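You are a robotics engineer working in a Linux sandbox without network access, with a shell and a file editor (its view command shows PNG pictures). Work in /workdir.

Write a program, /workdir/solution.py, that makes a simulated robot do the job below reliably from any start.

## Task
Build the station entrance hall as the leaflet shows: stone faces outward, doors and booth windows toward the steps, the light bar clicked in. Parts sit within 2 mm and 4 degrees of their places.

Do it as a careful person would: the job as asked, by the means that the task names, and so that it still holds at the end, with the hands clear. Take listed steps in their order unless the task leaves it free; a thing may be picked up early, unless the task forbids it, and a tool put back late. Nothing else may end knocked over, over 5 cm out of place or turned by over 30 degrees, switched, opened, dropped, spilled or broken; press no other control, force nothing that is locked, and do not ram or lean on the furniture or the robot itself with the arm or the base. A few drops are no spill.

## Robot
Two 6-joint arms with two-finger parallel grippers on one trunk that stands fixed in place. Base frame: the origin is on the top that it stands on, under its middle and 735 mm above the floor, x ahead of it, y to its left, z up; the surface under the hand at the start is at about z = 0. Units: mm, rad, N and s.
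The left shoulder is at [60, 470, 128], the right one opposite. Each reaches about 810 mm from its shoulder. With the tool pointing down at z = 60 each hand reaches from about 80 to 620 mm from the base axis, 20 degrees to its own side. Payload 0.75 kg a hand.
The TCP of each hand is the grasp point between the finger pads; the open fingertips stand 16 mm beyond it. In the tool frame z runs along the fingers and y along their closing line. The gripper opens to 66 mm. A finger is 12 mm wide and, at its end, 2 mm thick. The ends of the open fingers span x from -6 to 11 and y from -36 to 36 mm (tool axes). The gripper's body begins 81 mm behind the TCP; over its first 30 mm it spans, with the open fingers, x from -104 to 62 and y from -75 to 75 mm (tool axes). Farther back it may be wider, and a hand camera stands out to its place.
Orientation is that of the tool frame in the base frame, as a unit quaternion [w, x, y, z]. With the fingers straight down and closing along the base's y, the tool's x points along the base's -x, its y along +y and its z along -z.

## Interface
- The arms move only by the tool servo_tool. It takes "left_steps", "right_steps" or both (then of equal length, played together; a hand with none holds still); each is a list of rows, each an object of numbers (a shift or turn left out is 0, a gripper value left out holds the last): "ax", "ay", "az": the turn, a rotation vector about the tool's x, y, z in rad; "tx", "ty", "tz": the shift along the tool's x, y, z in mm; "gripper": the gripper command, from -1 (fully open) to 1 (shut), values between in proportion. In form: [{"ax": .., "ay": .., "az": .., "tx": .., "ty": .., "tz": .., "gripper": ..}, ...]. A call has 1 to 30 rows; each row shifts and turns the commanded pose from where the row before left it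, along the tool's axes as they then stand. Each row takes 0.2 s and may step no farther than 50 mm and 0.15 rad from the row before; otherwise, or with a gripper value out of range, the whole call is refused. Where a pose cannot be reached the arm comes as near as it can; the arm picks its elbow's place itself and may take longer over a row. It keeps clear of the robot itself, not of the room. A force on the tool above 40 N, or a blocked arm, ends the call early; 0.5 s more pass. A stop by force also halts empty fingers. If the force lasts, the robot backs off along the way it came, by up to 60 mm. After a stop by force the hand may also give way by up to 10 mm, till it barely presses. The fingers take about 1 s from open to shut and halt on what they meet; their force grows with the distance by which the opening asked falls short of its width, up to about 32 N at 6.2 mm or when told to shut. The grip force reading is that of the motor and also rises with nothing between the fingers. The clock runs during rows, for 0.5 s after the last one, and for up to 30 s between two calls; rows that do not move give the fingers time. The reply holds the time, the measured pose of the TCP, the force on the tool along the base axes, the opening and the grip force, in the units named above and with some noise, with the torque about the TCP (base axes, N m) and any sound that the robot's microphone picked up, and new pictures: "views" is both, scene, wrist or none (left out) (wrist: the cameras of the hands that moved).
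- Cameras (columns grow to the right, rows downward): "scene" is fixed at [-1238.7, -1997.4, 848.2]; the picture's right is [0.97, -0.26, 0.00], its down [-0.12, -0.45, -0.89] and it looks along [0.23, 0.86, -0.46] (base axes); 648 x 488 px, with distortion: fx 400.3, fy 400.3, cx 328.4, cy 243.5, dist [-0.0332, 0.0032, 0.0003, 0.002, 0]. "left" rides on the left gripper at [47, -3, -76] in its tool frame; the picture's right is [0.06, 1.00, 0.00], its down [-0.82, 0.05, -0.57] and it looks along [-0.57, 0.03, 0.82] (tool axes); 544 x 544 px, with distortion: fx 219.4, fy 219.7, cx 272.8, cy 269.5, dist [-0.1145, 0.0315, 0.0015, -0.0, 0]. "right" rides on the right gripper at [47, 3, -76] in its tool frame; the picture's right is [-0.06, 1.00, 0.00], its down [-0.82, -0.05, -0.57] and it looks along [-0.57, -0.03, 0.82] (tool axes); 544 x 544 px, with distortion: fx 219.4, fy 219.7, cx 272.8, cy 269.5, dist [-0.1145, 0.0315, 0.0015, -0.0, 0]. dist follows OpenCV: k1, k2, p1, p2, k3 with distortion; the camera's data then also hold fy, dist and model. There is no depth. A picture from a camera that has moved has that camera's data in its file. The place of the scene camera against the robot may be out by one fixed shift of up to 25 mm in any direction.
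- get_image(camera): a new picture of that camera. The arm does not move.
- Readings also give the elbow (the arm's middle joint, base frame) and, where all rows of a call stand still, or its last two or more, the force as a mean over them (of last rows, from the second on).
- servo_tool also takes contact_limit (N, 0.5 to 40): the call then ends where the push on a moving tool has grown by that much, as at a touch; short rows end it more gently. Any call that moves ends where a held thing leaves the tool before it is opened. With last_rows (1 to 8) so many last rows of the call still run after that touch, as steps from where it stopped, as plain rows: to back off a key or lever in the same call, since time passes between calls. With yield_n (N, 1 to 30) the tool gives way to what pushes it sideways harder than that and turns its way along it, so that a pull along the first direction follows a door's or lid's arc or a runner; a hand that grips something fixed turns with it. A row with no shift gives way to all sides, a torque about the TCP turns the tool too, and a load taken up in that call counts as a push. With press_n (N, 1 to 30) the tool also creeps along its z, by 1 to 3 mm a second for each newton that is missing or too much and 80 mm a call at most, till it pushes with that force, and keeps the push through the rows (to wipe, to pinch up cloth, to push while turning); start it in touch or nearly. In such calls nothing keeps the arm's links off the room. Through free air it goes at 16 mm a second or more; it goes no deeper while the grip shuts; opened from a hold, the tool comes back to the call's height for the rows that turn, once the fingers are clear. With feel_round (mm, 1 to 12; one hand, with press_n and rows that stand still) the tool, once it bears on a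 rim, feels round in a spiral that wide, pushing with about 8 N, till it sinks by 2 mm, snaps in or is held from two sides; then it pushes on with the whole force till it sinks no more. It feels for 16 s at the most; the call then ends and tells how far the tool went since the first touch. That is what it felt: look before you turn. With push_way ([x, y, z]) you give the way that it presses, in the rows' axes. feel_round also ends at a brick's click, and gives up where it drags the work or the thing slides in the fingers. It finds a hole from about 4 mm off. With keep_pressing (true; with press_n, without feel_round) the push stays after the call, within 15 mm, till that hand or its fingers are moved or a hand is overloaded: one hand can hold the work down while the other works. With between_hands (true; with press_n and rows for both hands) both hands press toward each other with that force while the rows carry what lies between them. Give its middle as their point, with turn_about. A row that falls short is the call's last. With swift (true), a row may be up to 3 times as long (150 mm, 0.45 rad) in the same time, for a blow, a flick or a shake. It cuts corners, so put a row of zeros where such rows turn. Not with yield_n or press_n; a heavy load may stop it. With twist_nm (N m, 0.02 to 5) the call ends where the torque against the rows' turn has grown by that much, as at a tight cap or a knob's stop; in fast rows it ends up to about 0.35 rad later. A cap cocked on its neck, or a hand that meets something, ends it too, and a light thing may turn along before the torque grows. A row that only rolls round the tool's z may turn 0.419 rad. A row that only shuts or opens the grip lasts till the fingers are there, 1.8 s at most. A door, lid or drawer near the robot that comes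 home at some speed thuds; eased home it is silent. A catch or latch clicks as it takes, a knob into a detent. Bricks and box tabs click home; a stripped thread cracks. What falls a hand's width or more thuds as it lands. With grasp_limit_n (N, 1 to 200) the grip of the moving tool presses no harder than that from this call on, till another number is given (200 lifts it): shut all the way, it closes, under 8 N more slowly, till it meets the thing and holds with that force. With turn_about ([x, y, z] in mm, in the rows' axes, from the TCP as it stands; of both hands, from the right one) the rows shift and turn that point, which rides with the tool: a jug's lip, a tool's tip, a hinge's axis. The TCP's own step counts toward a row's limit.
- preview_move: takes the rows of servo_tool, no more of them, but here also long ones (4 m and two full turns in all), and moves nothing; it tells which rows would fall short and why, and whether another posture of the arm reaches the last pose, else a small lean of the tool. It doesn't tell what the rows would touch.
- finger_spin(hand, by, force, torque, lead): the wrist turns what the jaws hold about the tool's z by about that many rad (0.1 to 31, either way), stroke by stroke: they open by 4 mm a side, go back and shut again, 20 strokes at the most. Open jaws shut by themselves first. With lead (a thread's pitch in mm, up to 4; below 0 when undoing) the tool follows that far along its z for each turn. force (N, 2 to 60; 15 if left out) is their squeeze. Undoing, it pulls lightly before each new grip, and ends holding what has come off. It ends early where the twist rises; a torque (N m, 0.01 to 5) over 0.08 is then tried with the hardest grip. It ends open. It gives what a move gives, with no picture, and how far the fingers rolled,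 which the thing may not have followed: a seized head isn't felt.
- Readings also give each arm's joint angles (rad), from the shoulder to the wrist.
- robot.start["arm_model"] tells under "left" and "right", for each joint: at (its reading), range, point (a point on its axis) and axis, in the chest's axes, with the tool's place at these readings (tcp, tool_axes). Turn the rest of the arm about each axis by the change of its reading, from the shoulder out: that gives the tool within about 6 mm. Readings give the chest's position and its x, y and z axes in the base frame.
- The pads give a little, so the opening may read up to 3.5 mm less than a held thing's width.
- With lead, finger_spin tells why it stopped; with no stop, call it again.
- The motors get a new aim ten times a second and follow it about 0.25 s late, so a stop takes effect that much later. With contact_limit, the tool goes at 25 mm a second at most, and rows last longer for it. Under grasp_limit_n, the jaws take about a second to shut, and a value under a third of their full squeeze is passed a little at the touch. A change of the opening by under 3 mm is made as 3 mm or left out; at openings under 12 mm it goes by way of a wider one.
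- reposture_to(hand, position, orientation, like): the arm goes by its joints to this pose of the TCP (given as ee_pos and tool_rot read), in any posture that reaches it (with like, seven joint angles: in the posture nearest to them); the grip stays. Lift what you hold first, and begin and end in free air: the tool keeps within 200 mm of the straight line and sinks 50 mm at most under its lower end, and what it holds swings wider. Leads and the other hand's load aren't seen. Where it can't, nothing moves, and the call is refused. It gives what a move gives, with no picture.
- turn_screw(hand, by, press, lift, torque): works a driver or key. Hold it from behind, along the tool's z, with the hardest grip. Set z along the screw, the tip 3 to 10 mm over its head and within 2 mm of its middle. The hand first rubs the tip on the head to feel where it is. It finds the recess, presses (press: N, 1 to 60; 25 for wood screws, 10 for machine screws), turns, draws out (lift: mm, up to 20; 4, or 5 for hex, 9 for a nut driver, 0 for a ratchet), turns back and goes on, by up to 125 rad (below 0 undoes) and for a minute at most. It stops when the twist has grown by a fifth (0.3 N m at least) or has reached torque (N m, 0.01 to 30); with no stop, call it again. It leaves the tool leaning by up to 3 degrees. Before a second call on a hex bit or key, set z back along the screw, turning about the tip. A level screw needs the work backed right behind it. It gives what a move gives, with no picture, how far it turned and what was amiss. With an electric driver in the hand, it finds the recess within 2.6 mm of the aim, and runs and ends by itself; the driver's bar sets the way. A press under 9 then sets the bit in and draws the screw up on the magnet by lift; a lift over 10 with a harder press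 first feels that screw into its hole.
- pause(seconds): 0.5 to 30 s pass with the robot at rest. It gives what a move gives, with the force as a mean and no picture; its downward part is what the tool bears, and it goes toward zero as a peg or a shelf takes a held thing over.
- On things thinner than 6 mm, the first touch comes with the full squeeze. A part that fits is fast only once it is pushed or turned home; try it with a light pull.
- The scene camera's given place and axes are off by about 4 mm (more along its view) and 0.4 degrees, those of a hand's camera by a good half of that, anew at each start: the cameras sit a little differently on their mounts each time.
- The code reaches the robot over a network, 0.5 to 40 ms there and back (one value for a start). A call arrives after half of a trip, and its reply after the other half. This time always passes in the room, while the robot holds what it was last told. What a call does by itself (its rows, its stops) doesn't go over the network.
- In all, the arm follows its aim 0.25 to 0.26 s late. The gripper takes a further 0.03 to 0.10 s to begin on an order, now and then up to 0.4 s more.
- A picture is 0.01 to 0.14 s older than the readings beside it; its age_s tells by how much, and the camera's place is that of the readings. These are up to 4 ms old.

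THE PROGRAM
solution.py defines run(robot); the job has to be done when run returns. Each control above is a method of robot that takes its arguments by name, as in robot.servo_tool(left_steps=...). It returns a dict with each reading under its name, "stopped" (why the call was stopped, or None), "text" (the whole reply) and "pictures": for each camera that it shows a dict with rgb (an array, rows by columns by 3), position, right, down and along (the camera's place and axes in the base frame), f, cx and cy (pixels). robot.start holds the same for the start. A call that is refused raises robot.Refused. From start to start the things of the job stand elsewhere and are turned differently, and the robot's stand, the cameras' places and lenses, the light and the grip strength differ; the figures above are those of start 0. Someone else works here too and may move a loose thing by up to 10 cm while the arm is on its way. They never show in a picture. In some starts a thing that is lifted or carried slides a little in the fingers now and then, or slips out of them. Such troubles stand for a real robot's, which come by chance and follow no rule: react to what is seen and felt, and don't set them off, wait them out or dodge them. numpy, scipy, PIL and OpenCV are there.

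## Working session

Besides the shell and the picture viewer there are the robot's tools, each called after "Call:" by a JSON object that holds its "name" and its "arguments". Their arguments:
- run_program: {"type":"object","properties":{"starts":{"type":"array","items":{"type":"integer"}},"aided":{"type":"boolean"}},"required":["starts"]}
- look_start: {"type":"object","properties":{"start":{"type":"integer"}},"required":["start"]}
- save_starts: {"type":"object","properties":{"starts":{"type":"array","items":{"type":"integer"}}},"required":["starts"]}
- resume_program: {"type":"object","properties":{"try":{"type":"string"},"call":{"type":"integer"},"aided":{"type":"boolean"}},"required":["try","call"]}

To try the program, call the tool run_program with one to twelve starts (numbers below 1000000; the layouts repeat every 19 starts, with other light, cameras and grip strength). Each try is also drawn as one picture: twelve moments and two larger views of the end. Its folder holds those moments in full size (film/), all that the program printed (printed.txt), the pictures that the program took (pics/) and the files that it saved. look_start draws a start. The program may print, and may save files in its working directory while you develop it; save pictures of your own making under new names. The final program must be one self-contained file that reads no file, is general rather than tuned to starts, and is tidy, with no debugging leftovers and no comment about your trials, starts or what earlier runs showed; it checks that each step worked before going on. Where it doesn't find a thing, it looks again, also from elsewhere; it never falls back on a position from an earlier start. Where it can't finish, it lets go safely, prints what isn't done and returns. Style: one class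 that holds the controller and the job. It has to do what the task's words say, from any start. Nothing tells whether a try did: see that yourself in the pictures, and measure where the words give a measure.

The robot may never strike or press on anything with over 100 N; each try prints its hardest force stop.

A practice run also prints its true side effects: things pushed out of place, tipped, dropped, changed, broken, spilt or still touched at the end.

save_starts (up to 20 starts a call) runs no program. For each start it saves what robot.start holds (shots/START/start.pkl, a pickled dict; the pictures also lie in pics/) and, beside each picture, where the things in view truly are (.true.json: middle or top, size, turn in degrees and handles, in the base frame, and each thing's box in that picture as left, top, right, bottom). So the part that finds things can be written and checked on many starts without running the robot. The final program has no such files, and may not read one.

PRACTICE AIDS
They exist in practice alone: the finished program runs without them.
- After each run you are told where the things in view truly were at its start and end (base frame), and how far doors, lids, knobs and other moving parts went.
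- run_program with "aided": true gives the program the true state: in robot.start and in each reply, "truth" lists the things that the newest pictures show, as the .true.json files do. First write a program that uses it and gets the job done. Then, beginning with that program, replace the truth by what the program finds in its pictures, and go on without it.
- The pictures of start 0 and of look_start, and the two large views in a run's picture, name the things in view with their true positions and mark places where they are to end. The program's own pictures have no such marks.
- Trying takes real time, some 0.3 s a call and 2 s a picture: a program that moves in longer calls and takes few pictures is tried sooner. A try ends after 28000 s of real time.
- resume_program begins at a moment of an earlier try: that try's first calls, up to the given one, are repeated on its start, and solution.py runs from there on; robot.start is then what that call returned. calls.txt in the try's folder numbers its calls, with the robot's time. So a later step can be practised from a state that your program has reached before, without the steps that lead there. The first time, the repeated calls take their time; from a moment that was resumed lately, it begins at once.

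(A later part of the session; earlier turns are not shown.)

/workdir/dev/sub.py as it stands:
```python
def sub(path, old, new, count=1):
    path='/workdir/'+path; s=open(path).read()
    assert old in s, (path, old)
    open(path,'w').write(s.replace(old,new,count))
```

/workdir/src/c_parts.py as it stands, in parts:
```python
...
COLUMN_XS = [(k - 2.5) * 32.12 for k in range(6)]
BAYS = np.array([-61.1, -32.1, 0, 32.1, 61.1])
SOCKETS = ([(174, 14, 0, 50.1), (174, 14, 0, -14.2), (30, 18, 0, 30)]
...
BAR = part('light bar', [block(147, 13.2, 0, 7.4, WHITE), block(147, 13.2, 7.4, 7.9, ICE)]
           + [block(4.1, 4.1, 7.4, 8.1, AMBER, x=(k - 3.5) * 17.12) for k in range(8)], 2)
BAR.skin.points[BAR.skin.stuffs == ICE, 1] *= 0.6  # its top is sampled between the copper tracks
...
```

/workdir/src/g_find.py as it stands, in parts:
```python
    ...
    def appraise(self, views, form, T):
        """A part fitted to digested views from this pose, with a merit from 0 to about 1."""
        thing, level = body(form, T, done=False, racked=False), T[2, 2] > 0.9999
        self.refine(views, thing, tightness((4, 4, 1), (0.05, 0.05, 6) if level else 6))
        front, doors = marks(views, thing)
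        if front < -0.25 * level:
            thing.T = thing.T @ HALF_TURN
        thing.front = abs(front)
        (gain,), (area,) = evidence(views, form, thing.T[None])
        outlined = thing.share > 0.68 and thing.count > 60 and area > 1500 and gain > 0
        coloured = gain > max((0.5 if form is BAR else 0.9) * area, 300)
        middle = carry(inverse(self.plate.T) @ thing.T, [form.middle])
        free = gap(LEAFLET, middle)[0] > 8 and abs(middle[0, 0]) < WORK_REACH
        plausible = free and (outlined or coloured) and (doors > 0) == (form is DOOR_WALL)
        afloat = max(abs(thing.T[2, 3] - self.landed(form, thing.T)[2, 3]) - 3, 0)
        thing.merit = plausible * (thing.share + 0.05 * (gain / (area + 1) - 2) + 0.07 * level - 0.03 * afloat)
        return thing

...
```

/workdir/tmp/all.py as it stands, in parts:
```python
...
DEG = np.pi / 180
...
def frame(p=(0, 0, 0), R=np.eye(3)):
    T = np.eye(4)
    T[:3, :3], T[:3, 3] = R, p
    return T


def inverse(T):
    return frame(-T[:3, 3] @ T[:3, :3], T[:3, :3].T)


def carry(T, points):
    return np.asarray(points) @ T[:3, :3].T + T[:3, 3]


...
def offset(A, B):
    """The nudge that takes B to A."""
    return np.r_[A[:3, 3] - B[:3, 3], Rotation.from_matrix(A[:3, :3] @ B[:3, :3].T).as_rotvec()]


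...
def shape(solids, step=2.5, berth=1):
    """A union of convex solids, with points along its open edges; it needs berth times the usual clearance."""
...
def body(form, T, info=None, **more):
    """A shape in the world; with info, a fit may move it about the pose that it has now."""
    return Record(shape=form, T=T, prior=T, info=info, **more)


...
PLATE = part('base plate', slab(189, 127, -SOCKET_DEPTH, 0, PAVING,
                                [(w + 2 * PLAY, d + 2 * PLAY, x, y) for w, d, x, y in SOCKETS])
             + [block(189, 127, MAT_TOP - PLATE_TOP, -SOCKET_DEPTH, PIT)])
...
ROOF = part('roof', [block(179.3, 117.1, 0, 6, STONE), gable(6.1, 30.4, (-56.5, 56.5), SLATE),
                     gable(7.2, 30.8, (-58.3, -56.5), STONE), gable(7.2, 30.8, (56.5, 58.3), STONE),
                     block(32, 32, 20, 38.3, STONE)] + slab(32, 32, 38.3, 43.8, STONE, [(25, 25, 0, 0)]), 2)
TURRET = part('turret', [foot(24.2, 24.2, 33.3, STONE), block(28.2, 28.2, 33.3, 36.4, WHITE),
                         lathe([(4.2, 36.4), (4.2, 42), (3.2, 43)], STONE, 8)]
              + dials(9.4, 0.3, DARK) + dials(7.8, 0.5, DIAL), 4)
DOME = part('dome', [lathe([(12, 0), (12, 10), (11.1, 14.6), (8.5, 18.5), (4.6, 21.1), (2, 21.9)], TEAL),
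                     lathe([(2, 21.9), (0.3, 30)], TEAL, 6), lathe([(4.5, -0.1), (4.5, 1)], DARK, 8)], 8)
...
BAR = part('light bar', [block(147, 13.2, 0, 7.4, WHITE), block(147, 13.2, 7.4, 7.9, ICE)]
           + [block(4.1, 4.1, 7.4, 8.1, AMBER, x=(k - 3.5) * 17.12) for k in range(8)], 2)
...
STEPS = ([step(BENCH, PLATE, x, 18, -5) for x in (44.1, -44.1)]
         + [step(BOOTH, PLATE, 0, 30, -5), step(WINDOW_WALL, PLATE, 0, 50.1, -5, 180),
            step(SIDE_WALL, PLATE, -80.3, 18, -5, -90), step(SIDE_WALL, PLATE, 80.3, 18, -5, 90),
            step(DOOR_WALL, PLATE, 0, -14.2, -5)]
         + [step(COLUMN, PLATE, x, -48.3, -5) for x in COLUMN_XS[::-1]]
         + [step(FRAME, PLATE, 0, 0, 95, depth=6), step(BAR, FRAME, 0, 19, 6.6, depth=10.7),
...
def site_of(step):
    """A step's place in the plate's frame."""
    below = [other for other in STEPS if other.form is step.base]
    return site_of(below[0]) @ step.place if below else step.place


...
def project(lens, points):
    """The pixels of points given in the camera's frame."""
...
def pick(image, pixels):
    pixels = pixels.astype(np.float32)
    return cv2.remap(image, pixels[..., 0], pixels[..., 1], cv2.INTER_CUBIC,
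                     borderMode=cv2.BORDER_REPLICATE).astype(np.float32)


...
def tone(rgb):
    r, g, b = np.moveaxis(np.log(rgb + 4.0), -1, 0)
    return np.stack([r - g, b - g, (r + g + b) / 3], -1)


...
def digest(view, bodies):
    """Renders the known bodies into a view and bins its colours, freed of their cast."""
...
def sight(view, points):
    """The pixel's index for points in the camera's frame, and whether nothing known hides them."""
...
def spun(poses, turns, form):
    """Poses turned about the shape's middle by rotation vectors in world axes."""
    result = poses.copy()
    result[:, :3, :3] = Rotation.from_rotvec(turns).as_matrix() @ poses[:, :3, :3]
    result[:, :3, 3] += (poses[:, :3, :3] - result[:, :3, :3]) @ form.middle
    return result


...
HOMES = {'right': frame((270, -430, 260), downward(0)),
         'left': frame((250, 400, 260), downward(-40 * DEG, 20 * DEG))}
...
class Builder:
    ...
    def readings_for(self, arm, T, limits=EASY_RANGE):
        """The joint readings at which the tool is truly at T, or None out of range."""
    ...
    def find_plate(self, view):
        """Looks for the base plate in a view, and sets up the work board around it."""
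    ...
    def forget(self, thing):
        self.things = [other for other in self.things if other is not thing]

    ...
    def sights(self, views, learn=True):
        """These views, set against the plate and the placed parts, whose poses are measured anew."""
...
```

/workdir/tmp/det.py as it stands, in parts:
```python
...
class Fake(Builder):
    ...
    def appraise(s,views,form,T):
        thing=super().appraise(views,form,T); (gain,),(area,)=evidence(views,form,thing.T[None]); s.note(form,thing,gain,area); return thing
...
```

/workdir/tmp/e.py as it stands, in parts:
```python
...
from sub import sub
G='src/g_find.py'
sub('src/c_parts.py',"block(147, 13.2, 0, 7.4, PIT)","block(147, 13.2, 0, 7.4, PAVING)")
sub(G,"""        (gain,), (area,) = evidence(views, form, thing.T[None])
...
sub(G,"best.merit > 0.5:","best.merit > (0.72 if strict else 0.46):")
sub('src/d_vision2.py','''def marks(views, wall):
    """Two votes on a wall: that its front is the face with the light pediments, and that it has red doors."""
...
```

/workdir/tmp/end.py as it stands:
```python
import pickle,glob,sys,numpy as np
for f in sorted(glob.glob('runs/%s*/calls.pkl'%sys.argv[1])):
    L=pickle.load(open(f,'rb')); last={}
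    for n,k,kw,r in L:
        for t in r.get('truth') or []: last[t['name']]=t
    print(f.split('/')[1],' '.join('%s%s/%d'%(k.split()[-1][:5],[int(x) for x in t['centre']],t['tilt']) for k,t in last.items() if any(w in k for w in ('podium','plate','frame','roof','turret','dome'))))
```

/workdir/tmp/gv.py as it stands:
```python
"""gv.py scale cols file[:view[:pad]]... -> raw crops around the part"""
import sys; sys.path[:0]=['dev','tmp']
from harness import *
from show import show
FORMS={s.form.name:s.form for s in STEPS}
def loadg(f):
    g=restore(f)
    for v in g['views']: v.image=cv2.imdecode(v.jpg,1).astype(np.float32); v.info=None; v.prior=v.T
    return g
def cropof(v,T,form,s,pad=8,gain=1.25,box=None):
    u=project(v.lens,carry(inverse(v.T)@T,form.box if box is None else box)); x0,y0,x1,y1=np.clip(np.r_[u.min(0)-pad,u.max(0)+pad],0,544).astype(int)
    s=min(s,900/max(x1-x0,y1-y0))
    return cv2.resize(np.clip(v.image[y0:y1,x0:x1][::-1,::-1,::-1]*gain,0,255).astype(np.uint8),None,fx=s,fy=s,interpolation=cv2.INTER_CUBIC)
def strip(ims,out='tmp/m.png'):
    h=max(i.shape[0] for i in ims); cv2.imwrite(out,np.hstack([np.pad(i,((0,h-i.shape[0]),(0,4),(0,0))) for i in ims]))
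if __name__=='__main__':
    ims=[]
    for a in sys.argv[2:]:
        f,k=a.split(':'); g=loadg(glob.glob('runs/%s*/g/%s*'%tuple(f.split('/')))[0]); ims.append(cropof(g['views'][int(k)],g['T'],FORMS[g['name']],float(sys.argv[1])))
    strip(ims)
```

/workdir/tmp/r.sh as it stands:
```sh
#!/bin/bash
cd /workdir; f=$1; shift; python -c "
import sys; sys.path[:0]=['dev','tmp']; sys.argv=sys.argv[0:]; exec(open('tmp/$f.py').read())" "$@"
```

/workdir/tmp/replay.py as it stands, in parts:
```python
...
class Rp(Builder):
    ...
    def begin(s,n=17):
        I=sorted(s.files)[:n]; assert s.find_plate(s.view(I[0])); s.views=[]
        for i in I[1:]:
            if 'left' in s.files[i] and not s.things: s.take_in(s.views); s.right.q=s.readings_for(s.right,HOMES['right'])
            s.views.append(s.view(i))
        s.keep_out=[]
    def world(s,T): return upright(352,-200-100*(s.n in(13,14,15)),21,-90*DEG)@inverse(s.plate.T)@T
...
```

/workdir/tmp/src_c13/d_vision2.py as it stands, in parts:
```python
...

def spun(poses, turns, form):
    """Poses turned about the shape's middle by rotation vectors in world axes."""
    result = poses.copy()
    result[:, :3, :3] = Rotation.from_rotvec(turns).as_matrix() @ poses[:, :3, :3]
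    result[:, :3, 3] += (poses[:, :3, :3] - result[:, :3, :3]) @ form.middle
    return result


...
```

```bash
cd /workdir && cp -r src tmp/src_c14 && ls runs/04[13]_start*/g/*take_lightbar* | wc -l; ls runs/043_start79/g/*lightbar*; grep -n "light bar\|Setback" runs/043_start79/log.txt | cut -c1-170 | tail -30; cat tmp/dall.sh; ls tmp/*.py
```

```text
88
runs/043_start79/g/0067_take_lightbar.pkl
runs/043_start79/g/0069_take_lightbar.pkl
runs/043_start79/g/0075_gauge_lightbar.pkl
runs/043_start79/g/0687_take_lightbar.pkl
runs/043_start79/g/0689_take_lightbar.pkl
runs/043_start79/g/0746_take_lightbar.pkl
runs/043_start79/g/0748_take_lightbar.pkl
runs/043_start79/g/0757_gauge_lightbar.pkl
runs/043_start79/g/0777_take_lightbar.pkl
runs/043_start79/g/0779_take_lightbar.pkl
runs/043_start79/g/0786_gauge_lightbar.pkl
runs/043_start79/g/0804_take_lightbar.pkl
runs/043_start79/g/0806_take_lightbar.pkl
runs/043_start79/g/0812_gauge_lightbar.pkl
runs/043_start79/g/0831_take_lightbar.pkl
runs/043_start79/g/0833_take_lightbar.pkl
runs/043_start79/g/0840_gauge_lightbar.pkl
runs/043_start79/g/0856_take_lightbar.pkl
runs/043_start79/g/0858_take_lightbar.pkl
runs/043_start79/g/0868_gauge_lightbar.pkl
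runs/043_start79/g/0872_gauge_lightbar.pkl
runs/043_start79/g/0886_gauge_lightbar.pkl
runs/043_start79/g/0890_gauge_lightbar.pkl
runs/043_start79/g/0904_gauge_lightbar.pkl
runs/043_start79/g/0908_gauge_lightbar.pkl
runs/043_start79/g/0922_gauge_lightbar.pkl
runs/043_start79/g/0926_gauge_lightbar.pkl
runs/043_start79/g/0940_gauge_lightbar.pkl
runs/043_start79/g/0944_gauge_lightbar.pkl
runs/043_start79/g/0957_gauge_lightbar.pkl
runs/043_start79/g/0961_gauge_lightbar.pkl
runs/043_start79/g/0975_gauge_lightbar.pkl
runs/043_start79/g/0979_gauge_lightbar.pkl
runs/043_start79/g/0993_gauge_lightbar.pkl
runs/043_start79/g/0997_gauge_lightbar.pkl
runs/043_start79/g/1012_gauge_lightbar.pkl
runs/043_start79/g/1016_gauge_lightbar.pkl
runs/043_start79/g/1031_gauge_lightbar.pkl
runs/043_start79/g/1035_gauge_lightbar.pkl
runs/043_start79/g/1049_gauge_lightbar.pkl
runs/043_start79/g/1053_gauge_lightbar.pkl
runs/043_start79/g/1066_gauge_lightbar.pkl
runs/043_start79/g/1070_gauge_lightbar.pkl
runs/043_start79/g/1085_gauge_lightbar.pkl
runs/043_start79/g/1089_gauge_lightbar.pkl
runs/043_start79/g/1103_gauge_lightbar.pkl
runs/043_start79/g/1107_gauge_lightbar.pkl
runs/043_start79/g/1121_gauge_lightbar.pkl
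runs/043_start79/g/1125_gauge_lightbar.pkl
runs/043_start79/g/1140_gauge_lightbar.pkl
runs/043_start79/g/1144_gauge_lightbar.pkl
runs/043_start79/g/1159_gauge_lightbar.pkl
runs/043_start79/g/1168_gauge_lightbar.pkl
runs/043_start79/g/1182_take_lightbar.pkl
runs/043_start79/g/1184_take_lightbar.pkl
runs/043_start79/g/1194_gauge_lightbar.pkl
runs/043_start79/g/1198_gauge_lightbar.pkl
runs/043_start79/g/1211_gauge_lightbar.pkl
runs/043_start79/g/1215_gauge_lightbar.pkl
runs/043_start79/g/1230_gauge_lightbar.pkl
runs/043_start79/g/1234_gauge_lightbar.pkl
runs/043_start79/g/1249_gauge_lightbar.pkl
runs/043_start79/g/1253_gauge_lightbar.pkl
runs/043_start79/g/1268_gauge_lightbar.pkl
runs/043_start79/g/1272_gauge_lightbar.pkl
runs/043_start79/g/1286_gauge_lightbar.pkl
runs/043_start79/g/1290_gauge_lightbar.pkl
runs/043_start79/g/1303_gauge_lightbar.pkl
runs/043_start79/g/1307_gauge_lightbar.pkl
runs/043_start79/g/1320_gauge_lightbar.pkl
runs/043_start79/g/1324_gauge_lightbar.pkl
runs/043_start79/g/1339_gauge_lightbar.pkl
runs/043_start79/g/1343_gauge_lightbar.pkl
runs/043_start79/g/1356_gauge_lightbar.pkl
runs/043_start79/g/1360_gauge_lightbar.pkl
runs/043_start79/g/1375_gauge_lightbar.pkl
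runs/043_start79/g/1379_gauge_lightbar.pkl
runs/043_start79/g/1394_gauge_lightbar.pkl
runs/043_start79/g/1398_gauge_lightbar.pkl
runs/043_start79/g/1413_gauge_lightbar.pkl
runs/043_start79/g/1417_gauge_lightbar.pkl
runs/043_start79/g/1431_gauge_lightbar.pkl
runs/043_start79/g/1435_gauge_lightbar.pkl
runs/043_start79/g/1443_gauge_lightbar.pkl
runs/043_start79/g/1458_take_lightbar.pkl
runs/043_start79/g/1460_take_lightbar.pkl
runs/043_start79/g/1470_gauge_lightbar.pkl
runs/043_start79/g/1474_gauge_lightbar.pkl
runs/043_start79/g/1488_gauge_lightbar.pkl
runs/043_start79/g/1492_gauge_lightbar.pkl
runs/043_start79/g/1506_gauge_lightbar.pkl
runs/043_start79/g/1510_gauge_lightbar.pkl
runs/043_start79/g/1525_gauge_lightbar.pkl
runs/043_start79/g/1529_gauge_lightbar.pkl
runs/043_start79/g/1545_gauge_lightbar.pkl
runs/043_start79/g/1549_gauge_lightbar.pkl
runs/043_start79/g/1563_gauge_lightbar.pkl
runs/043_start79/g/1567_gauge_lightbar.pkl
runs/043_start79/g/1581_gauge_lightbar.pkl
runs/043_start79/g/1585_gauge_lightbar.pkl
runs/043_start79/g/1600_gauge_lightbar.pkl
runs/043_start79/g/1604_gauge_lightbar.pkl
runs/043_start79/g/1618_gauge_lightbar.pkl
runs/043_start79/g/1622_gauge_lightbar.pkl
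runs/043_start79/g/1637_gauge_lightbar.pkl
runs/043_start79/g/1641_gauge_lightbar.pkl
runs/043_start79/g/1649_gauge_lightbar.pkl
341:#673 1010s c243 === step 14 light bar
342:#683 1034s c246 inspect light bar merit 1.02 share 0.88 front 0.0 at (124.5 -261.1 4.5) yaw 118.0 tilt 0.0
343:#683 1034s c246 take right light bar point [0 0 5] axis [0. 1. 0.] cost 0.0 tool z [ 0.  0. -1.] x [ 0.5  -0.87  0.  ]
348:Setback: the arm was stopped on its way: stopped in row 7 (right hand): the held thing left the tool; the commanded pose is now the measured one.
349:#704 1061s c251 inspect light bar merit 0.78 share 0.75 front 0.0 at (151.5 -195.0 10.8) yaw 134.7 tilt 175.2
358:Setback: no grip was found for the light bar.
359:#740 1136s c280 inspect light bar merit 0.87 share 0.83 front 0.0 at (151.3 -194.1 9.6) yaw 134.2 tilt 163.0
360:#742 1144s c297 take right light bar point [0 0 5] axis [0. 1. 0.] cost 4.5 tool z [ 0.24  0.16 -0.96] x [-0.72  0.69 -0.06]
367:#770 1204s c300 inspect light bar merit 0.80 share 0.78 front 0.0 at (147.5 -195.3 6.9) yaw 71.7 tilt 172.2
368:#772 1211s c328 take right light bar point [0 0 5] axis [0. 1. 0.] cost 4.5 tool z [ 0.11 -0.08 -0.99] x [ 0.28  0.96 -0.05]
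375:#798 1284s c331 inspect light bar merit 0.90 share 0.87 front 0.0 at (149.9 -221.1 2.5) yaw 102.7 tilt 173.7
376:#800 1290s c347 take right light bar point [0 0 5] axis [0. 1. 0.] cost 6.0 tool z [ 0.11  0.01 -0.99] x [-0.25  0.97 -0.01]
383:#824 1336s c350 inspect light bar merit 0.66 share 0.64 front 0.0 at (149.5 -197.0 5.5) yaw 102.5 tilt 177.2
384:#827 1347s c376 take right light bar point [0 0 5] axis [0. 1. 0.] cost 4.5 tool z [ 0.01 -0.05 -1.  ] x [-0.25  0.97 -0.05]
391:#852 1408s c380 inspect light bar merit 0.78 share 0.62 front 0.0 at (122.7 -195.1 3.0) yaw 41.7 tilt 0.0
392:#852 1408s c380 take right light bar point [0 0 5] axis [0. 1. 0.] cost 1.5 tool z [ 0.  0. -1.] x [-0.73 -0.69  0.  ]
563:Setback: the light bar does not go into its place.
567:#1179 1802s c477 inspect light bar merit 0.87 share 0.71 front 0.0 at (172.4 -195.8 2.9) yaw 87.5 tilt 0.0
568:#1179 1802s c477 take right light bar point [0 0 5] axis [0. 1. 0.] cost 3.0 tool z [ 0.  0. -1.] x [-0.01 -1.    0.  ]
712:Setback: the light bar does not sit well in the fingers.
718:#1454 2142s c559 inspect light bar merit 0.73 share 0.57 front 0.0 at (169.6 -201.5 4.2) yaw -92.0 tilt 0.0
719:#1454 2142s c560 take right light bar point [0 0 5] axis [0. 1. 0.] cost 0.0 tool z [ 0.  0. -1.] x [0. 1. 0.]
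825:Setback: the light bar does not sit well in the fingers.
831:#1660 2394s c618 inspect light bar merit 0.92 share 0.77 front 0.0 at (177.2 -192.6 2.0) yaw -90.8 tilt 0.0
832:Setback: no grip was found for the light bar.
833:#1669 2413s c623 inspect light bar merit 0.90 share 0.74 front 0.0 at (176.7 -192.8 1.5) yaw -91.1 tilt 0.0
834:Setback: no grip was found for the light bar.
835:#1678 2431s c628 inspect light bar merit 0.94 share 0.78 front 0.0 at (177.0 -192.7 1.7) yaw -90.8 tilt 0.0
836:Setback: no grip was found for the light bar.
837:Not done: the light bar is not in its place.
export OMP_NUM_THREADS=1
python3 tmp/det.py 0 2 4 6 8 10 12 14 16 18 > tmp/dA.txt 2>&1 & python3 tmp/det.py 1 3 5 7 9 11 13 15 17 > tmp/dB.txt 2>&1; wait; cat tmp/dA.txt tmp/dB.txt > tmp/d.txt
tmp/all.py
tmp/ba.py
tmp/ba2.py
tmp/bench.py
tmp/bfit.py
tmp/bias.py
tmp/bl.py
tmp/body.py
tmp/body2.py
tmp/body3.py
tmp/cal.py
tmp/cal2.py
tmp/calls.py
tmp/cams.py
tmp/cfit.py
tmp/cs.py
tmp/cu.py
tmp/det.py
tmp/dist.py
tmp/e.py
tmp/end.py
tmp/faces.py
tmp/fing.py
tmp/fitall.py
tmp/gt.py
tmp/gv.py
tmp/hand.py
tmp/ids.py
tmp/ins.py
tmp/jt.py
tmp/kin0.py
tmp/kp.py
tmp/lg.py
tmp/lib.py
tmp/loc6.py
tmp/mf2.py
tmp/mfit.py
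tmp/mont.py
tmp/odd.py
tmp/off.py
tmp/or1.py
tmp/or2.py
tmp/ortho.py
tmp/ov.py
tmp/ovl.py
tmp/p1.py
tmp/pfit.py
tmp/pl.py
tmp/pl2.py
tmp/plan.py
tmp/rel.py
tmp/replay.py
tmp/seq.py
tmp/show.py
tmp/slide.py
tmp/solution_035.py
tmp/solution_044.py
tmp/solution_c14.py
tmp/sum.py
tmp/t.py
tmp/t1.py
tmp/t2.py
tmp/t3.py
tmp/t4.py
tmp/t5.py
tmp/when.py
```

```bash
cd /workdir && cat > tmp/t2.py <<'E'
from replay import *
LAMP_XS=[(k-3.5)*17.12 for k in range(8)]
def face_up(T):
    across = np.cross(Z, T[:3, 0]) / (np.hypot(*T[:2, 0])+1e-9)
    R = np.c_[T[:3, 0], across, np.cross(T[:3, 0], across)]
    return frame(carry(T, BAR.middle) - R @ BAR.middle, R)
def lamps(views, T):
    contrast = 0
    for view, dx, dy in product(views, (-2, 0, 2), (-2.5, 0, 2.5)):
        P = carry(inverse(view.T) @ T, [[(x + dx + aside, dy, 8) for x in LAMP_XS] for aside in (0, -7, 7)])
        seen = sight(view, P)[1].all(0)
        blue = tone(pick(view.image, project(view.lens, P)))[..., 1]
        contrast = max(contrast, np.sort((blue[1:].min(0) - blue[0]) * seen)[-3])
    return contrast
for run in sorted(glob.glob('runs/04[13]_start*')):
    out=[]
    for f in sorted(glob.glob(run+'/g/*take_lightbar*')):
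        g=loadg(f)
        for v in g['views']: v.image=np.ascontiguousarray(v.image); digest(v,g['others'])
        out.append('%.2f'%lamps(g['views'],face_up(g['T'])))
    print(run,*out)
b=Rp('044_start104'); b.begin()
bar=[t for t in b.things if t.shape is BAR][0]; b.forget(bar)
for v in b.views: digest(v,b.scenery+b.things)
print('survey',['%.2f'%lamps([v],face_up(bar.T)) for v in b.views])
keep=[t for t in b.things if any(t.shape is f for f in (ROOF,TURRET,DOME,BAR))]
b.things=keep+[body(s.form,b.plate.T@site_of(s),done=s,place=b.plate.T@site_of(s),base=b.plate,doubted=False,racked=False) for s in STEPS[:14]]
for ids in ((877,880),(886,889),(894,897)):
    views=[b.view(i) for i in ids]
    for v in views: digest(v,b.scenery+b.things)
    good=b.appraise(views,BAR,bar.T).T; out=[]
    for roll in (0,45,90,135,180,-135,-90,-45):
        T=spun(good[None],good[None,:3,0]*roll*DEG,BAR)[0]
        for k in range(2): t=b.appraise(views,BAR,T); T=t.T
        out.append('%.2f'%lamps(views,face_up(T)))
    print(ids,*out)
E
time bash tmp/r.sh t2; sed -n 1,40p tmp/det.py
```

```text
runs/041_start1052 0.05 0.74 0.88 0.95
runs/041_start58 0.88 0.89 0.93 0.96
runs/041_start59 1.04 1.03 1.16 1.12 1.17
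runs/041_start61 0.81 0.87 0.91 1.02
runs/041_start62 0.91 0.90 0.99 1.03
runs/041_start64 0.89 0.88 0.98 0.96
runs/041_start65 0.78 0.52
runs/041_start66
runs/041_start67 0.96 1.03
runs/041_start71 0.90 0.86 0.93 1.01
runs/043_start79 0.87 0.84 0.98 0.96 0.00 0.01 0.00 0.00 0.00 0.00 0.00 0.00 0.00 0.00 0.00 0.00 0.00 0.01
runs/043_start80 0.88 0.83 1.02 1.01 0.94 0.97
runs/043_start81 0.87 0.86 0.97 0.99
runs/043_start82 0.89 0.91 0.97 0.99
runs/043_start83 0.87 0.82 0.95 0.95
runs/043_start84 0.77 0.48
runs/043_start85 0.58 0.70 0.89 0.96
runs/043_start86 0.82 0.90
runs/043_start87 0.83 0.84 0.88 0.99
runs/043_start88 0.84 0.85 0.00 0.92 0.95 0.95 0.99
survey ['0.00', '0.48', '0.00', '0.23', '0.21', '0.00', '0.51', '0.00', '0.00', '0.20', '0.47', '0.58', '0.00', '0.50', '0.56', '0.26']
(877, 880) 0.87 0.86 0.61 0.87 0.85 0.80 0.79 0.87
(886, 889) 0.80 0.57 0.77 0.61 0.65 0.69 0.72 0.84
(894, 897) 0.79 0.66 0.77 0.64 0.78 0.84 0.70 0.75
"""offline replay of a survey: plate detection, calibration, detection"""
import sys; sys.path[:0]=['dev','tmp']
from gt import *
ORDER=[ROOF,FRAME,DOOR_WALL,WINDOW_WALL,SIDE_WALL,SIDE_WALL]+[COLUMN]*6+[BAR,TURRET,BOOTH,BENCH,BENCH,DOME]
def judge(n,form,T):
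    c=carry(T,form.middle); C=[t for t in TR[n] if SH.get(t['name']) is form]
    tilt=np.degrees(np.arccos(np.clip(T[2,2],-1,1)))
    if not C: return 'no truth %s yaw %.0f tilt %.0f'%(c.round(),heading(T)/DEG,tilt),False
    t=min(C,key=lambda t:np.linalg.norm(t['centre']-c)); m=360/form.turns if form is not DOME else 1e-3; dy=(heading(T)/DEG-t['yaw']+m/2)%m-m/2
    bad=np.linalg.norm(c-t['centre'])>4 or (abs(dy)>6 and t['tilt']<40) or abs(tilt-t['tilt'])>8
    return 'd %s yaw %.1f tilt %.0f/%d'%((c-t['centre']).round(1),dy,tilt,t['tilt']),bad
class Fake(Builder):
    pass
    def __init__(s,n):
        s.n=n; s.d=load(n); s.start=pickle.load(open(f'shots/{n}/start.pkl','rb')); Builder.__init__(s,s); s.true=scenery(n)[-1].T; s.rows_=[]
    def get_image(s,camera): return dict(pictures={camera:s.p})
    def view(s,i):
        s.p=s.d['pics'][i]; arm=s.right if s.p['hand']=='right' else s.left; arm.q=s.p['q']; v=s.snap(arm); v.n=i
        W=s.plate.T@inverse(s.true) if s.plate else np.eye(4); k=HANDS.index(arm.name)
        v.screens=hand_bodies(s.tool(arm),66)+hand_bodies(W@s.p['tools'][1-k],66); return v
    def appraise(s,views,form,T):
        thing=super().appraise(views,form,T); (gain,),(area,)=evidence(views,form,thing.T[None]); s.note(form,thing,gain,area); return thing
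    def note(s,form,thing,gain,area):
        thing.text='%d %-13s area %6.0f q %5.2f share %.2f merit %.2f '%(s.n,form.name,area,gain/(area+1),thing.share,thing.merit); t,bad=judge(s.n,form,s.true@inverse(s.plate.T)@thing.T); thing.text+=t+' BAD'*bool(bad)
        print('   ',thing.text,flush=True)
    def first(s):
        v=s.view(0); ok=s.find_plate(v); print(s.n,'plate',ok and d6(offset(s.plate.T,s.true)),'%.2f'%v.share); return v
    def reg(s,v):
        n=len(s.fixes); s.register(v); ok=len(s.fixes)>n; e=d6(offset(s.true@inverse(s.plate.T)@v.T,s.d['pics'][v.n]['Tfit']))
        return '%d:%s%.2f(%.0f)'%(v.n,'' if ok else 'NO',v.share,np.linalg.norm(e[:3]))
if __name__=='__main__':
  for n in map(int,sys.argv[1:]):
    b=Fake(n); t0=time.time(); V=[b.first()]; out=[]
    for i in range(1,14): V.append(b.view(i)); out.append(b.reg(V[-1]))
    print(n,' '.join(out),'%.0fs'%(time.time()-t0)); missing=list(ORDER)
    for rnd in range(2):
        for v in V: digest(v,b.scenery+b.things)
        for strict in(True,False):
          for form in b.missing():
            th=b.locate(V,form,SURE if strict else FAIR)
real	1m24.423s
user	1m22.117s
sys	0m1.167s
```

```bash
cd /workdir && cp tmp/d.txt tmp/d_c14.txt; python - <<'E'
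import sys; sys.path.insert(0,'dev')
from sub import sub
sub('src/c_parts.py',"""BAYS = np""","""LAMP_XS = [(k - 3.5) * 17.12 for k in range(8)]
BAYS = np""")
sub('src/c_parts.py',"""AMBER, x=(k - 3.5) * 17.12) for k in range(8)], 2)""","""AMBER, x) for x in LAMP_XS], 2)""")
sub('src/d_vision2.py','''def spun(poses, turns, form):''','''def face_up(T):
    """A pose of the light bar, rolled about its length till its top is up."""
    across = np.cross(Z, T[:3, 0]) / (np.hypot(*T[:2, 0]) + 1e-9)
    R = np.c_[T[:3, 0], across, np.cross(T[:3, 0], across)]
    return frame(carry(T, BAR.middle) - R @ BAR.middle, R)


def lamps_up(views, T):
    """Whether amber lamps show on the upper face of a light bar that lies along T."""
    for view, dx, dy in product(views, (-2, 0, 2), (-2.5, 0, 2.5)):
        P = carry(inverse(view.T) @ face_up(T), [[(x + dx + aside, dy, 8) for x in LAMP_XS] for aside in (0, -7, 7)])
        blue = tone(pick(view.image, project(view.lens, P)))[..., 1]
        if (sight(view, P)[1].all(0) & (blue[0] < blue[1:].min(0) - 0.12)).sum() > 2:
            return True
    return False


def spun(poses, turns, form):''')
sub('src/g_find.py',"""        thing, level = body(form, T, done=False, racked=False), T[2, 2] > 0.9999
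""","""        T = face_up(T) if form is BAR and lamps_up(views, T) else T
        thing, level = body(form, T, done=False, racked=False), T[2, 2] > 0.9999
""")
sub('src/g_find.py',"""        thing.merit = plausible * (thing.share + 0.05 * (gain / (area + 1) - 2) + 0.07 * level - 0.03 * afloat)
""","""        rolled = form is BAR and lamps_up(views, thing.T) != (thing.T[2, 2] > 0.9)
        thing.merit = plausible * (thing.share + 0.05 * (gain / (area + 1) - 2) + 0.07 * level
                                   - 0.03 * afloat - 0.3 * rolled)
""")
E
grep -n "def block" -A3 src/b_shapes.py; sed -n 40,60p tmp/det.py; timeout 570 bash tmp/dall.sh; grep -c . tmp/dA.txt tmp/dB.txt
```

```text
16:def block(w, d, z0, z1, stuff, x=0, y=0):
17-    return box((x - w / 2, x + w / 2), (y - d / 2, y + d / 2), (z0, z1), stuff)
18-
19-
            th=b.locate(V,form,SURE if strict else FAIR)
            if th:
                print(th.text,'TAKEN'); b.things.append(th); missing=[f for i,f in enumerate(missing) if i!=[g is form for g in missing].index(True)]
                for v in V: paint(v,[th])
        if rnd==0:
            out=[]
            for i in range(14,21): V.append(b.view(i)); out.append(b.reg(V[-1]))
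            print(n,'left',' '.join(out),'%.0fs'%(time.time()-t0))
    print(n,'missing',[f.name for f in missing],'%.0fs'%(time.time()-t0))
    W=b.true@inverse(b.plate.T); pickle.dump([(t.shape.name,W@t.T) for t in b.things],open('tmp/lay/%d.pkl'%n,'wb'))
tmp/dA.txt:665
tmp/dB.txt:496
```

```bash
cd /workdir && sleep 45; pgrep -f det.py; cat tmp/dA.txt tmp/dB.txt | grep -E "light bar.*TAKEN|BAD TAKEN|missing" | cut -c1-150; echo; grep -E "BAD TAKEN" tmp/d_c14.txt | cut -c1-150
```

```text
0 light bar     area   2308 q  2.65 share 0.85 merit 0.95 d [ 1.   1.5 -0.6] yaw 0.3 tilt 0/0 TAKEN
0 missing [] 57s
2 light bar     area   9364 q  2.92 share 0.78 merit 0.90 d [ 0.5 -0.   0.3] yaw -0.0 tilt 0/0 TAKEN
2 booth         area    985 q  2.28 share 0.81 merit 0.89 d [-1.8  0.5 -1.1] yaw 179.8 tilt 0/0 BAD TAKEN
2 missing [] 60s
4 light bar     area   9713 q  3.17 share 0.84 merit 0.97 d [0.6 0.1 0.1] yaw -0.0 tilt 0/0 TAKEN
4 missing [] 43s
6 light bar     area   9461 q  2.68 share 0.82 merit 0.92 d [ 0.6 -0.   0.1] yaw -0.0 tilt 0/0 TAKEN
6 missing [] 55s
8 light bar     area   2137 q  2.48 share 0.86 merit 0.96 d [0.5 0.9 0.1] yaw 0.2 tilt 0/0 TAKEN
8 missing [] 57s
10 light bar     area   5024 q  0.75 share 0.82 merit 0.83 d [-1.6 -0.   1.2] yaw 0.7 tilt 0/0 TAKEN
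10 missing [] 46s
12 light bar     area   8586 q  2.96 share 0.86 merit 0.98 d [0.6 0.2 0.4] yaw -0.5 tilt 0/0 TAKEN
12 missing [] 68s
14 light bar     area   9123 q  2.68 share 0.82 merit 0.92 no truth [ 459. -300.   13.] yaw 90 tilt 0 TAKEN
14 missing [] 85s
16 light bar     area   9317 q  2.57 share 0.84 merit 0.94 no truth [ 458. -200.   14.] yaw 90 tilt 0 TAKEN
16 missing [] 58s
18 light bar     area   9621 q  2.61 share 0.82 merit 0.92 d [0.3 0.1 0.6] yaw -0.2 tilt 0/0 TAKEN
18 booth         area   1590 q  2.21 share 0.68 merit 0.76 d [-1.3  0.4  0.5] yaw 179.0 tilt 0/0 BAD TAKEN
1 light bar     area   6751 q  2.60 share 0.86 merit 0.96 no truth [459. -76.  13.] yaw 107 tilt 0 TAKEN
1 missing [] 45s
3 light bar     area   8227 q  2.85 share 0.78 merit 0.89 d [ 0.5 -0.1  0.3] yaw -0.1 tilt 0/0 TAKEN
3 missing [] 62s
5 light bar     area   9343 q  2.63 share 0.83 merit 0.93 d [0.4 0.  0.5] yaw -0.1 tilt 0/0 TAKEN
5 missing [] 48s
7 light bar     area   9337 q  3.42 share 0.86 merit 1.01 d [0.5 0.  0.1] yaw -0.1 tilt 0/0 TAKEN
7 missing [] 43s
9 light bar     area   7075 q  1.70 share 0.86 merit 0.84 no truth [ 183. -148.   14.] yaw 13 tilt 6 TAKEN
9 missing [] 45s
11 light bar     area   9344 q  2.78 share 0.85 merit 0.96 d [ 0.5 -0.   0.1] yaw -0.1 tilt 0/0 TAKEN
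11 missing [] 44s
13 light bar     area   8835 q  2.74 share 0.88 merit 0.99 d [ 0.7  0.3 -0. ] yaw -0.3 tilt 0/0 TAKEN
13 missing [] 57s
15 light bar     area   9038 q  2.68 share 0.87 merit 0.98 d [ 0.6 -0.1 -0.1] yaw -0.1 tilt 0/0 TAKEN
15 missing [] 42s
17 light bar     area   9392 q  2.69 share 0.80 merit 0.90 d [0.5 0.1 0.4] yaw -0.1 tilt 0/0 TAKEN
17 missing [] 60s

2 booth         area    985 q  2.28 share 0.81 merit 0.89 d [-1.8  0.5 -1.1] yaw 179.8 tilt 0/0 BAD TAKEN
18 booth         area   1590 q  2.21 share 0.68 merit 0.76 d [-1.3  0.4  0.5] yaw 179.0 tilt 0/0 BAD TAKEN
```

```bash
cd /workdir && for r in runs/04[13]_start*; do echo $r; awk '/step 98 final/{f=1} f' $r/log.txt | grep -E "ceiling|roof |turret|dome|straight|take" | cut -c1-110 | tail -5; done 2>/dev/null | head -130; python tmp/end.py 041; python tmp/end.py 043
```

```text
runs/041_start1052
#967 1477s c336     ceiling frame share 0.69 n 184 [-0.2 -0.2 -0.1 | 0.2 -0.6 0.2]
#967 1477s c336     roof share 0.85 n 267 [-0.4 -0.6 -0.0 | -0.1 -0.1 -0.1]
#967 1477s c336     turret share 0.78 n 77 [-0.6 -0.7 0.2 | 0.0 -0.0 0.1]
#967 1477s c336     dome share 0.86 n 19 [-0.8 -0.7 0.1 | 0.0 0.0 -0.0]
#967 1477s c336 straight True
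runs/041_start58
#1072 1549s c376     ceiling frame share 0.76 n 189 [-0.1 -0.5 0.0 | 0.1 -0.2 -0.1]
#1072 1549s c376     roof share 0.87 n 254 [0.6 -0.1 0.0 | -0.1 -0.0 -0.3]
#1072 1549s c376     turret share 0.82 n 69 [0.0 0.1 0.4 | 0.0 -0.0 0.0]
#1072 1549s c376     dome share 0.84 n 20 [-0.1 0.1 0.1 | 0.0 -0.0 0.0]
#1072 1549s c376 straight True
runs/041_start59
#947 1415s c342     ceiling frame share 0.78 n 186 [-0.3 -0.2 -0.0 | 0.1 -0.6 0.2]
#947 1415s c342     roof share 0.88 n 248 [0.6 0.0 -0.2 | -0.1 -0.1 -0.2]
#947 1415s c342     turret share 0.82 n 77 [0.4 -0.1 0.2 | 0.0 0.0 0.1]
#947 1415s c342     dome share 0.84 n 19 [0.3 -0.1 0.0 | -0.0 0.0 -0.0]
#947 1415s c342 straight True
runs/041_start61
#907 1370s c310     ceiling frame share 0.70 n 187 [-0.3 -0.2 -0.0 | 0.3 -0.6 -0.1]
#907 1370s c310     roof share 0.86 n 259 [-0.0 -0.7 -0.1 | -0.1 -0.0 -0.5]
#907 1370s c310     turret share 0.74 n 74 [-0.1 -0.9 0.3 | 0.1 0.0 0.1]
#907 1370s c310     dome share 0.83 n 20 [-0.3 -0.9 0.1 | 0.0 -0.0 0.0]
#907 1370s c310 straight True
runs/041_start62
#925 1359s c331     ceiling frame share 0.71 n 199 [-0.5 -0.1 -0.1 | -0.1 -0.6 0.2]
#925 1359s c331     roof share 0.86 n 249 [0.6 -0.2 -0.3 | -0.1 -0.1 -0.2]
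#925 1359s c331     turret share 0.77 n 77 [0.4 -0.2 0.2 | 0.0 -0.0 0.1]
#925 1359s c331     dome share 0.83 n 20 [0.5 -0.2 0.1 | 0.0 0.0 0.0]
#925 1359s c331 straight True
runs/041_start64
#954 1440s c322     ceiling frame share 0.64 n 157 [-0.3 0.1 -0.1 | 0.1 -0.7 0.1]
#954 1440s c322     roof share 0.82 n 264 [-0.4 0.3 -0.1 | -0.1 -0.1 -0.2]
#954 1440s c322     turret share 0.61 n 75 [-0.4 -0.6 0.1 | 0.0 -0.0 -0.0]
#954 1440s c322     dome share 0.82 n 26 [-0.7 0.2 0.1 | -0.0 -0.0 -0.0]
#954 1440s c322 straight True
runs/041_start65
#1076 1591s c358     ceiling frame share 0.75 n 167 [-0.1 0.0 -0.0 | -0.0 -0.6 0.3]
#1076 1591s c358     roof share 0.88 n 251 [0.8 0.5 -0.1 | -0.1 -0.0 0.1]
#1076 1591s c358     turret share 0.84 n 77 [0.7 0.4 0.2 | 0.0 0.0 0.2]
#1076 1591s c358     dome share 0.87 n 19 [0.6 0.3 0.1 | 0.0 -0.0 -0.0]
#1076 1591s c358 straight True
runs/041_start66
runs/041_start67
#979 1427s c342     ceiling frame share 0.72 n 187 [-0.6 -0.1 -0.1 | 0.1 -0.7 0.3]
#979 1427s c342     roof share 0.85 n 255 [-0.2 -0.2 -0.2 | -0.1 -0.1 -0.2]
#979 1427s c342     turret share 0.77 n 76 [-0.7 -0.2 0.1 | 0.0 0.0 0.1]
#979 1427s c342     dome share 0.83 n 20 [-0.5 -0.2 0.0 | -0.0 -0.0 -0.0]
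#979 1427s c342 straight True
runs/041_start71
#1006 1523s c368     ceiling frame share 0.70 n 173 [-0.2 0.2 -0.1 | -0.1 -0.4 0.3]
#1006 1523s c368     roof share 0.81 n 229 [0.8 0.5 -0.3 | -0.2 0.0 0.3]
#1006 1523s c368     turret share 0.71 n 74 [0.2 0.3 0.4 | 0.0 -0.0 0.2]
#1006 1523s c368     dome share 0.81 n 17 [0.1 0.5 0.1 | 0.0 -0.0 -0.0]
#1006 1523s c368 straight True
runs/043_start79
runs/043_start80
#950 1421s c345     ceiling frame share 0.70 n 206 [0.0 0.3 -0.0 | -0.1 -0.0 -0.1]
#950 1421s c345     roof share 0.84 n 254 [0.8 0.4 -0.2 | 0.1 -0.1 -0.0]
#950 1421s c345     turret share 0.74 n 73 [0.6 -0.2 0.3 | 0.0 0.0 0.1]
#950 1421s c345     dome share 0.84 n 20 [0.7 -0.1 0.2 | -0.0 -0.0 0.0]
#950 1421s c345 straight True
runs/043_start81
#905 1342s c335     ceiling frame share 0.69 n 176 [-0.2 0.3 -0.1 | -0.1 -0.6 0.1]
#905 1342s c335     roof share 0.84 n 269 [-0.1 0.1 -0.3 | -0.1 -0.1 -0.1]
#905 1342s c335     turret share 0.73 n 76 [-0.3 -0.1 0.1 | 0.0 -0.0 0.2]
#905 1342s c335     dome share 0.81 n 20 [-0.2 -0.2 0.1 | 0.0 -0.0 -0.0]
#905 1342s c335 straight True
runs/043_start82
#974 1433s c333     ceiling frame share 0.71 n 196 [-0.1 -0.0 -0.0 | -0.2 -0.3 -0.1]
#974 1433s c333     roof share 0.84 n 255 [1.1 -0.4 -0.1 | -0.2 0.0 -0.2]
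#974 1433s c333     turret share 0.72 n 77 [0.4 -0.6 0.2 | 0.0 0.0 0.1]
#974 1433s c333     dome share 0.79 n 20 [0.3 -0.7 0.0 | 0.0 -0.0 0.0]
#974 1433s c333 straight True
runs/043_start83
#999 1524s c362     ceiling frame share 0.68 n 184 [-0.3 0.5 -0.0 | 0.0 -0.3 0.3]
#999 1524s c362     roof share 0.85 n 266 [-0.3 0.1 -0.1 | -0.1 0.0 0.1]
#999 1524s c362     turret share 0.77 n 76 [-0.1 -0.3 0.2 | 0.0 -0.0 0.1]
#999 1524s c362     dome share 0.81 n 19 [-0.3 -0.2 0.1 | -0.0 0.0 -0.0]
#999 1524s c362 straight True
runs/043_start84
#1054 1581s c380     ceiling frame share 0.69 n 194 [-0.1 -0.1 -0.0 | 0.1 -0.4 -0.1]
#1054 1581s c380     roof share 0.81 n 261 [0.2 -0.1 -0.1 | -0.2 -0.1 -0.3]
#1054 1581s c380     turret share 0.71 n 78 [0.3 0.2 0.2 | 0.0 0.0 0.0]
#1054 1581s c380     dome share 0.81 n 19 [-0.0 0.4 0.1 | 0.0 -0.0 -0.0]
#1054 1581s c380 straight True
runs/043_start85
#1113 1835s c474     ceiling frame share 0.71 n 187 [-0.3 -0.3 -0.0 | 0.2 -0.8 0.1]
#1113 1835s c474     roof share 0.85 n 255 [0.4 -0.9 -0.1 | -0.2 -0.1 -0.2]
#1113 1835s c474     turret share 0.73 n 76 [0.3 -1.0 0.2 | 0.0 0.0 0.1]
#1113 1835s c474     dome share 0.83 n 19 [0.3 -0.8 0.1 | -0.0 0.0 -0.0]
#1113 1835s c474 straight True
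runs/043_start86
#971 1531s c395     ceiling frame share 0.73 n 171 [-0.3 0.2 -0.1 | -0.0 -0.6 0.3]
#971 1531s c395     roof share 0.85 n 270 [-0.2 0.3 -0.1 | -0.1 -0.1 -0.1]
#971 1531s c395     turret share 0.76 n 77 [-0.6 0.4 0.2 | 0.0 -0.0 0.1]
#971 1531s c395     dome share 0.83 n 20 [-0.7 0.3 0.0 | -0.0 0.0 -0.0]
#971 1531s c395 straight True
runs/043_start87
#1104 1619s c369     ceiling frame share 0.70 n 201 [-0.2 0.1 0.1 | -0.1 -0.9 0.4]
#1104 1619s c369     roof share 0.82 n 252 [0.9 -0.5 -0.3 | -0.2 -0.0 0.1]
#1104 1619s c369     turret share 0.68 n 76 [0.6 -0.7 0.2 | 0.0 -0.0 0.1]
#1104 1619s c369     dome share 0.80 n 20 [0.6 -0.4 0.1 | 0.0 0.0 -0.0]
#1104 1619s c369 straight True
runs/043_start88
#978 1501s c356     ceiling frame share 0.68 n 176 [-0.3 0.1 -0.0 | -0.1 -0.6 0.3]
#978 1501s c356     roof share 0.85 n 267 [-0.4 -0.4 -0.2 | -0.2 -0.0 0.1]
#978 1501s c356     turret share 0.74 n 77 [-0.8 -0.4 0.2 | 0.0 -0.0 0.2]
#978 1501s c356     dome share 0.82 n 20 [-0.9 -0.3 0.0 | 0.0 -0.0 -0.0]
#978 1501s c356 straight True
041_start1052 frame[352, -201, 127]/0 roof[351, -201, 155]/0 turre[351, -201, 193]/0 dome[351, -201, 223]/0 podiu[343, -200, 15]/0
041_start58 frame[352, -201, 127]/0 roof[352, -201, 155]/0 turre[352, -200, 193]/0 dome[352, -200, 223]/0 podiu[342, -200, 15]/0
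041_start59 frame[352, -201, 127]/0 roof[352, -200, 155]/0 turre[352, -201, 193]/0 dome[352, -201, 223]/0 podiu[343, -200, 15]/0
041_start61 frame[352, -200, 127]/0 roof[352, -200, 155]/0 turre[352, -201, 193]/0 dome[352, -201, 223]/0 podiu[342, -200, 15]/0
041_start62 frame[352, -200, 127]/0 roof[352, -200, 155]/0 turre[353, -200, 193]/0 dome[353, -200, 223]/0
041_start64 frame[352, -200, 127]/0 roof[351, -200, 155]/0 turre[351, -200, 193]/0 dome[351, -200, 223]/0 podiu[343, -200, 15]/0
041_start65 frame[352, -200, 127]/0 roof[352, -200, 155]/0 turre[353, -200, 193]/0 dome[353, -200, 223]/0 podiu[343, -200, 15]/0
041_start66 frame[275, -435, 20]/0 roof[457, -493, 31]/0 turre[467, -29, 31]/0 dome[158, -275, 15]/0 podiu[344, -200, 15]/0
041_start67 frame[352, -200, 127]/0 roof[352, -200, 155]/0 turre[352, -200, 193]/0 dome[352, -200, 223]/0 podiu[343, -200, 15]/0
041_start71 frame[352, -300, 127]/0 roof[352, -300, 155]/0 dome[352, -300, 223]/0 turre[352, -300, 193]/0 podiu[342, -300, 15]/0
043_start79 frame[353, -200, 127]/0 roof[431, -429, 31]/0 turre[228, -347, 31]/0
043_start80 frame[353, -200, 127]/0 roof[352, -200, 155]/0 turre[353, -201, 193]/0
043_start81 frame[352, -201, 127]/0 roof[351, -201, 155]/0 turre[351, -201, 193]/0 dome[351, -201, 223]/0 podiu[343, -200, 15]/0
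043_start82 frame[352, -201, 127]/0 roof[353, -201, 155]/0 turre[353, -201, 193]/0 dome[455, -321, 24]/0
043_start83 frame[352, -200, 127]/0 roof[351, -200, 155]/0 turre[352, -201, 193]/0 dome[352, -201, 223]/0 podiu[343, -200, 15]/0
043_start84 frame[352, -201, 127]/0 roof[352, -200, 155]/0 turre[352, -200, 193]/0 dome[352, -200, 223]/0
043_start85 frame[352, -200, 127]/0 roof[352, -201, 155]/0 turre[352, -201, 193]/0 dome[158, -275, 15]/0
043_start86 frame[352, -200, 127]/0 roof[351, -199, 155]/0 turre[351, -199, 193]/0 dome[351, -199, 223]/0 podiu[343, -200, 15]/0
043_start87 frame[353, -200, 127]/0 roof[353, -201, 155]/0 turre[353, -201, 193]/0 dome[353, -201, 223]/0 podiu[343, -200, 15]/0
043_start88 frame[352, -201, 127]/0 roof[351, -201, 155]/0 turre[351, -201, 193]/0 dome[351, -201, 223]/0 podiu[342, -200, 15]/0
```

```bash
cd /workdir && cat > tmp/t2.py <<'E'
from replay import *
for n in sys.argv[1:]:
    b=Rp('044_start'+n); I=sorted(b.files); assert b.find_plate(b.view(I[0]))
    for i in I[1:17]:
        if 'left' in b.files[i]: b.right.q=b.readings_for(b.right,HOMES['right'])
        b.view(i)
    b.keep_out=[]
    def hall():
        b.things=[]
        for s in STEPS:
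            T=b.plate.T@site_of(s); b.things.append(body(s.form,T,done=s,place=T,base=b.plate if s.base is PLATE else None,doubted=False,racked=False))
    def view(i):
        for a in b.arms: a.q=b.readings_for(a,HOMES[a.name])
        return b.view(i)
    hall(); V=[view(i) for i in I[-2:]]; b.sights(V,False)
    print(n,[os.path.basename(b.files[i])[:-4] for i in I[-8:]])
    print('   ',*['%s %s'%(t.shape.name[:5],offset(b.world(t.T),b.world(t.place))[:2].round(1)) for t in b.things[-5:] if t.shape is not BAR],flush=True)
E
(bash tmp/r.sh t2 109 100 101 102 > tmp/o1.txt 2>&1 & bash tmp/r.sh t2 103 105 106 107 108 > tmp/o2.txt 2>&1; wait); cat tmp/o1.txt tmp/o2.txt
```

```text
109 ['970_left', '975_right', '981_right', '983_right', '992_right', '993_left', '1005_left', '1010_right']
    ceili [-0.3 -0.4] roof [-0.  -1.1] turre [-0.3 -1. ] dome [-0.7 -0.8]
100 ['918_right', '919_left', '925_right', '926_left', '930_right', '931_left', '940_left', '945_right']
    ceili [0.1 0.3] roof [1.5 0.6] turre [1.2 1.1] dome [1.2 1.1]
101 ['1087_right', '1088_left', '1093_right', '1094_left', '1098_right', '1099_left', '1108_left', '1113_right']
    ceili [-0.   0.1] roof [0.2 0.2] turre [-0.  0.] dome [-0.2  0.2]
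102 ['998_right', '999_left', '1005_right', '1006_left', '1010_right', '1011_left', '1019_left', '1024_right']
    ceili [-0.4  0.6] roof [0.9 0.9] turre [0.9 0.8] dome [0.9 0.6]
103 ['1069_right', '1070_left', '1075_right', '1076_left', '1080_right', '1081_left', '1090_left', '1095_right']
    ceili [-0.2 -0.1] roof [ 0.5 -0.4] turre [ 0.4 -0.3] dome [ 0.3 -0.2]
105 ['960_right', '961_left', '968_right', '969_left', '973_right', '974_left', '982_left', '987_right']
    ceili [-0.3  0.1] roof [1.  0.1] turre [0.4 0.5] dome [0.6 0.7]
106 ['908_right', '909_left', '917_right', '918_left', '922_right', '923_left', '933_left', '938_right']
    ceili [-0.1  0.4] roof [0.8 0.6] turre [0.4 0.2] dome [0.5 0.4]
107 ['1039_right', '1040_left', '1046_right', '1047_left', '1051_right', '1052_left', '1060_left', '1065_right']
    ceili [-0.4  0.2] roof [ 0.1 -0.6] turre [-0.4 -0.1] dome [-0.6  0.2]
108 ['1018_right', '1019_left', '1024_right', '1025_left', '1029_right', '1030_left', '1038_left', '1044_right']
    ceili [-0.2 -0.2] roof [ 0.1 -0.5] turre [-0.3 -0.8] dome [-0.4 -1. ]
```

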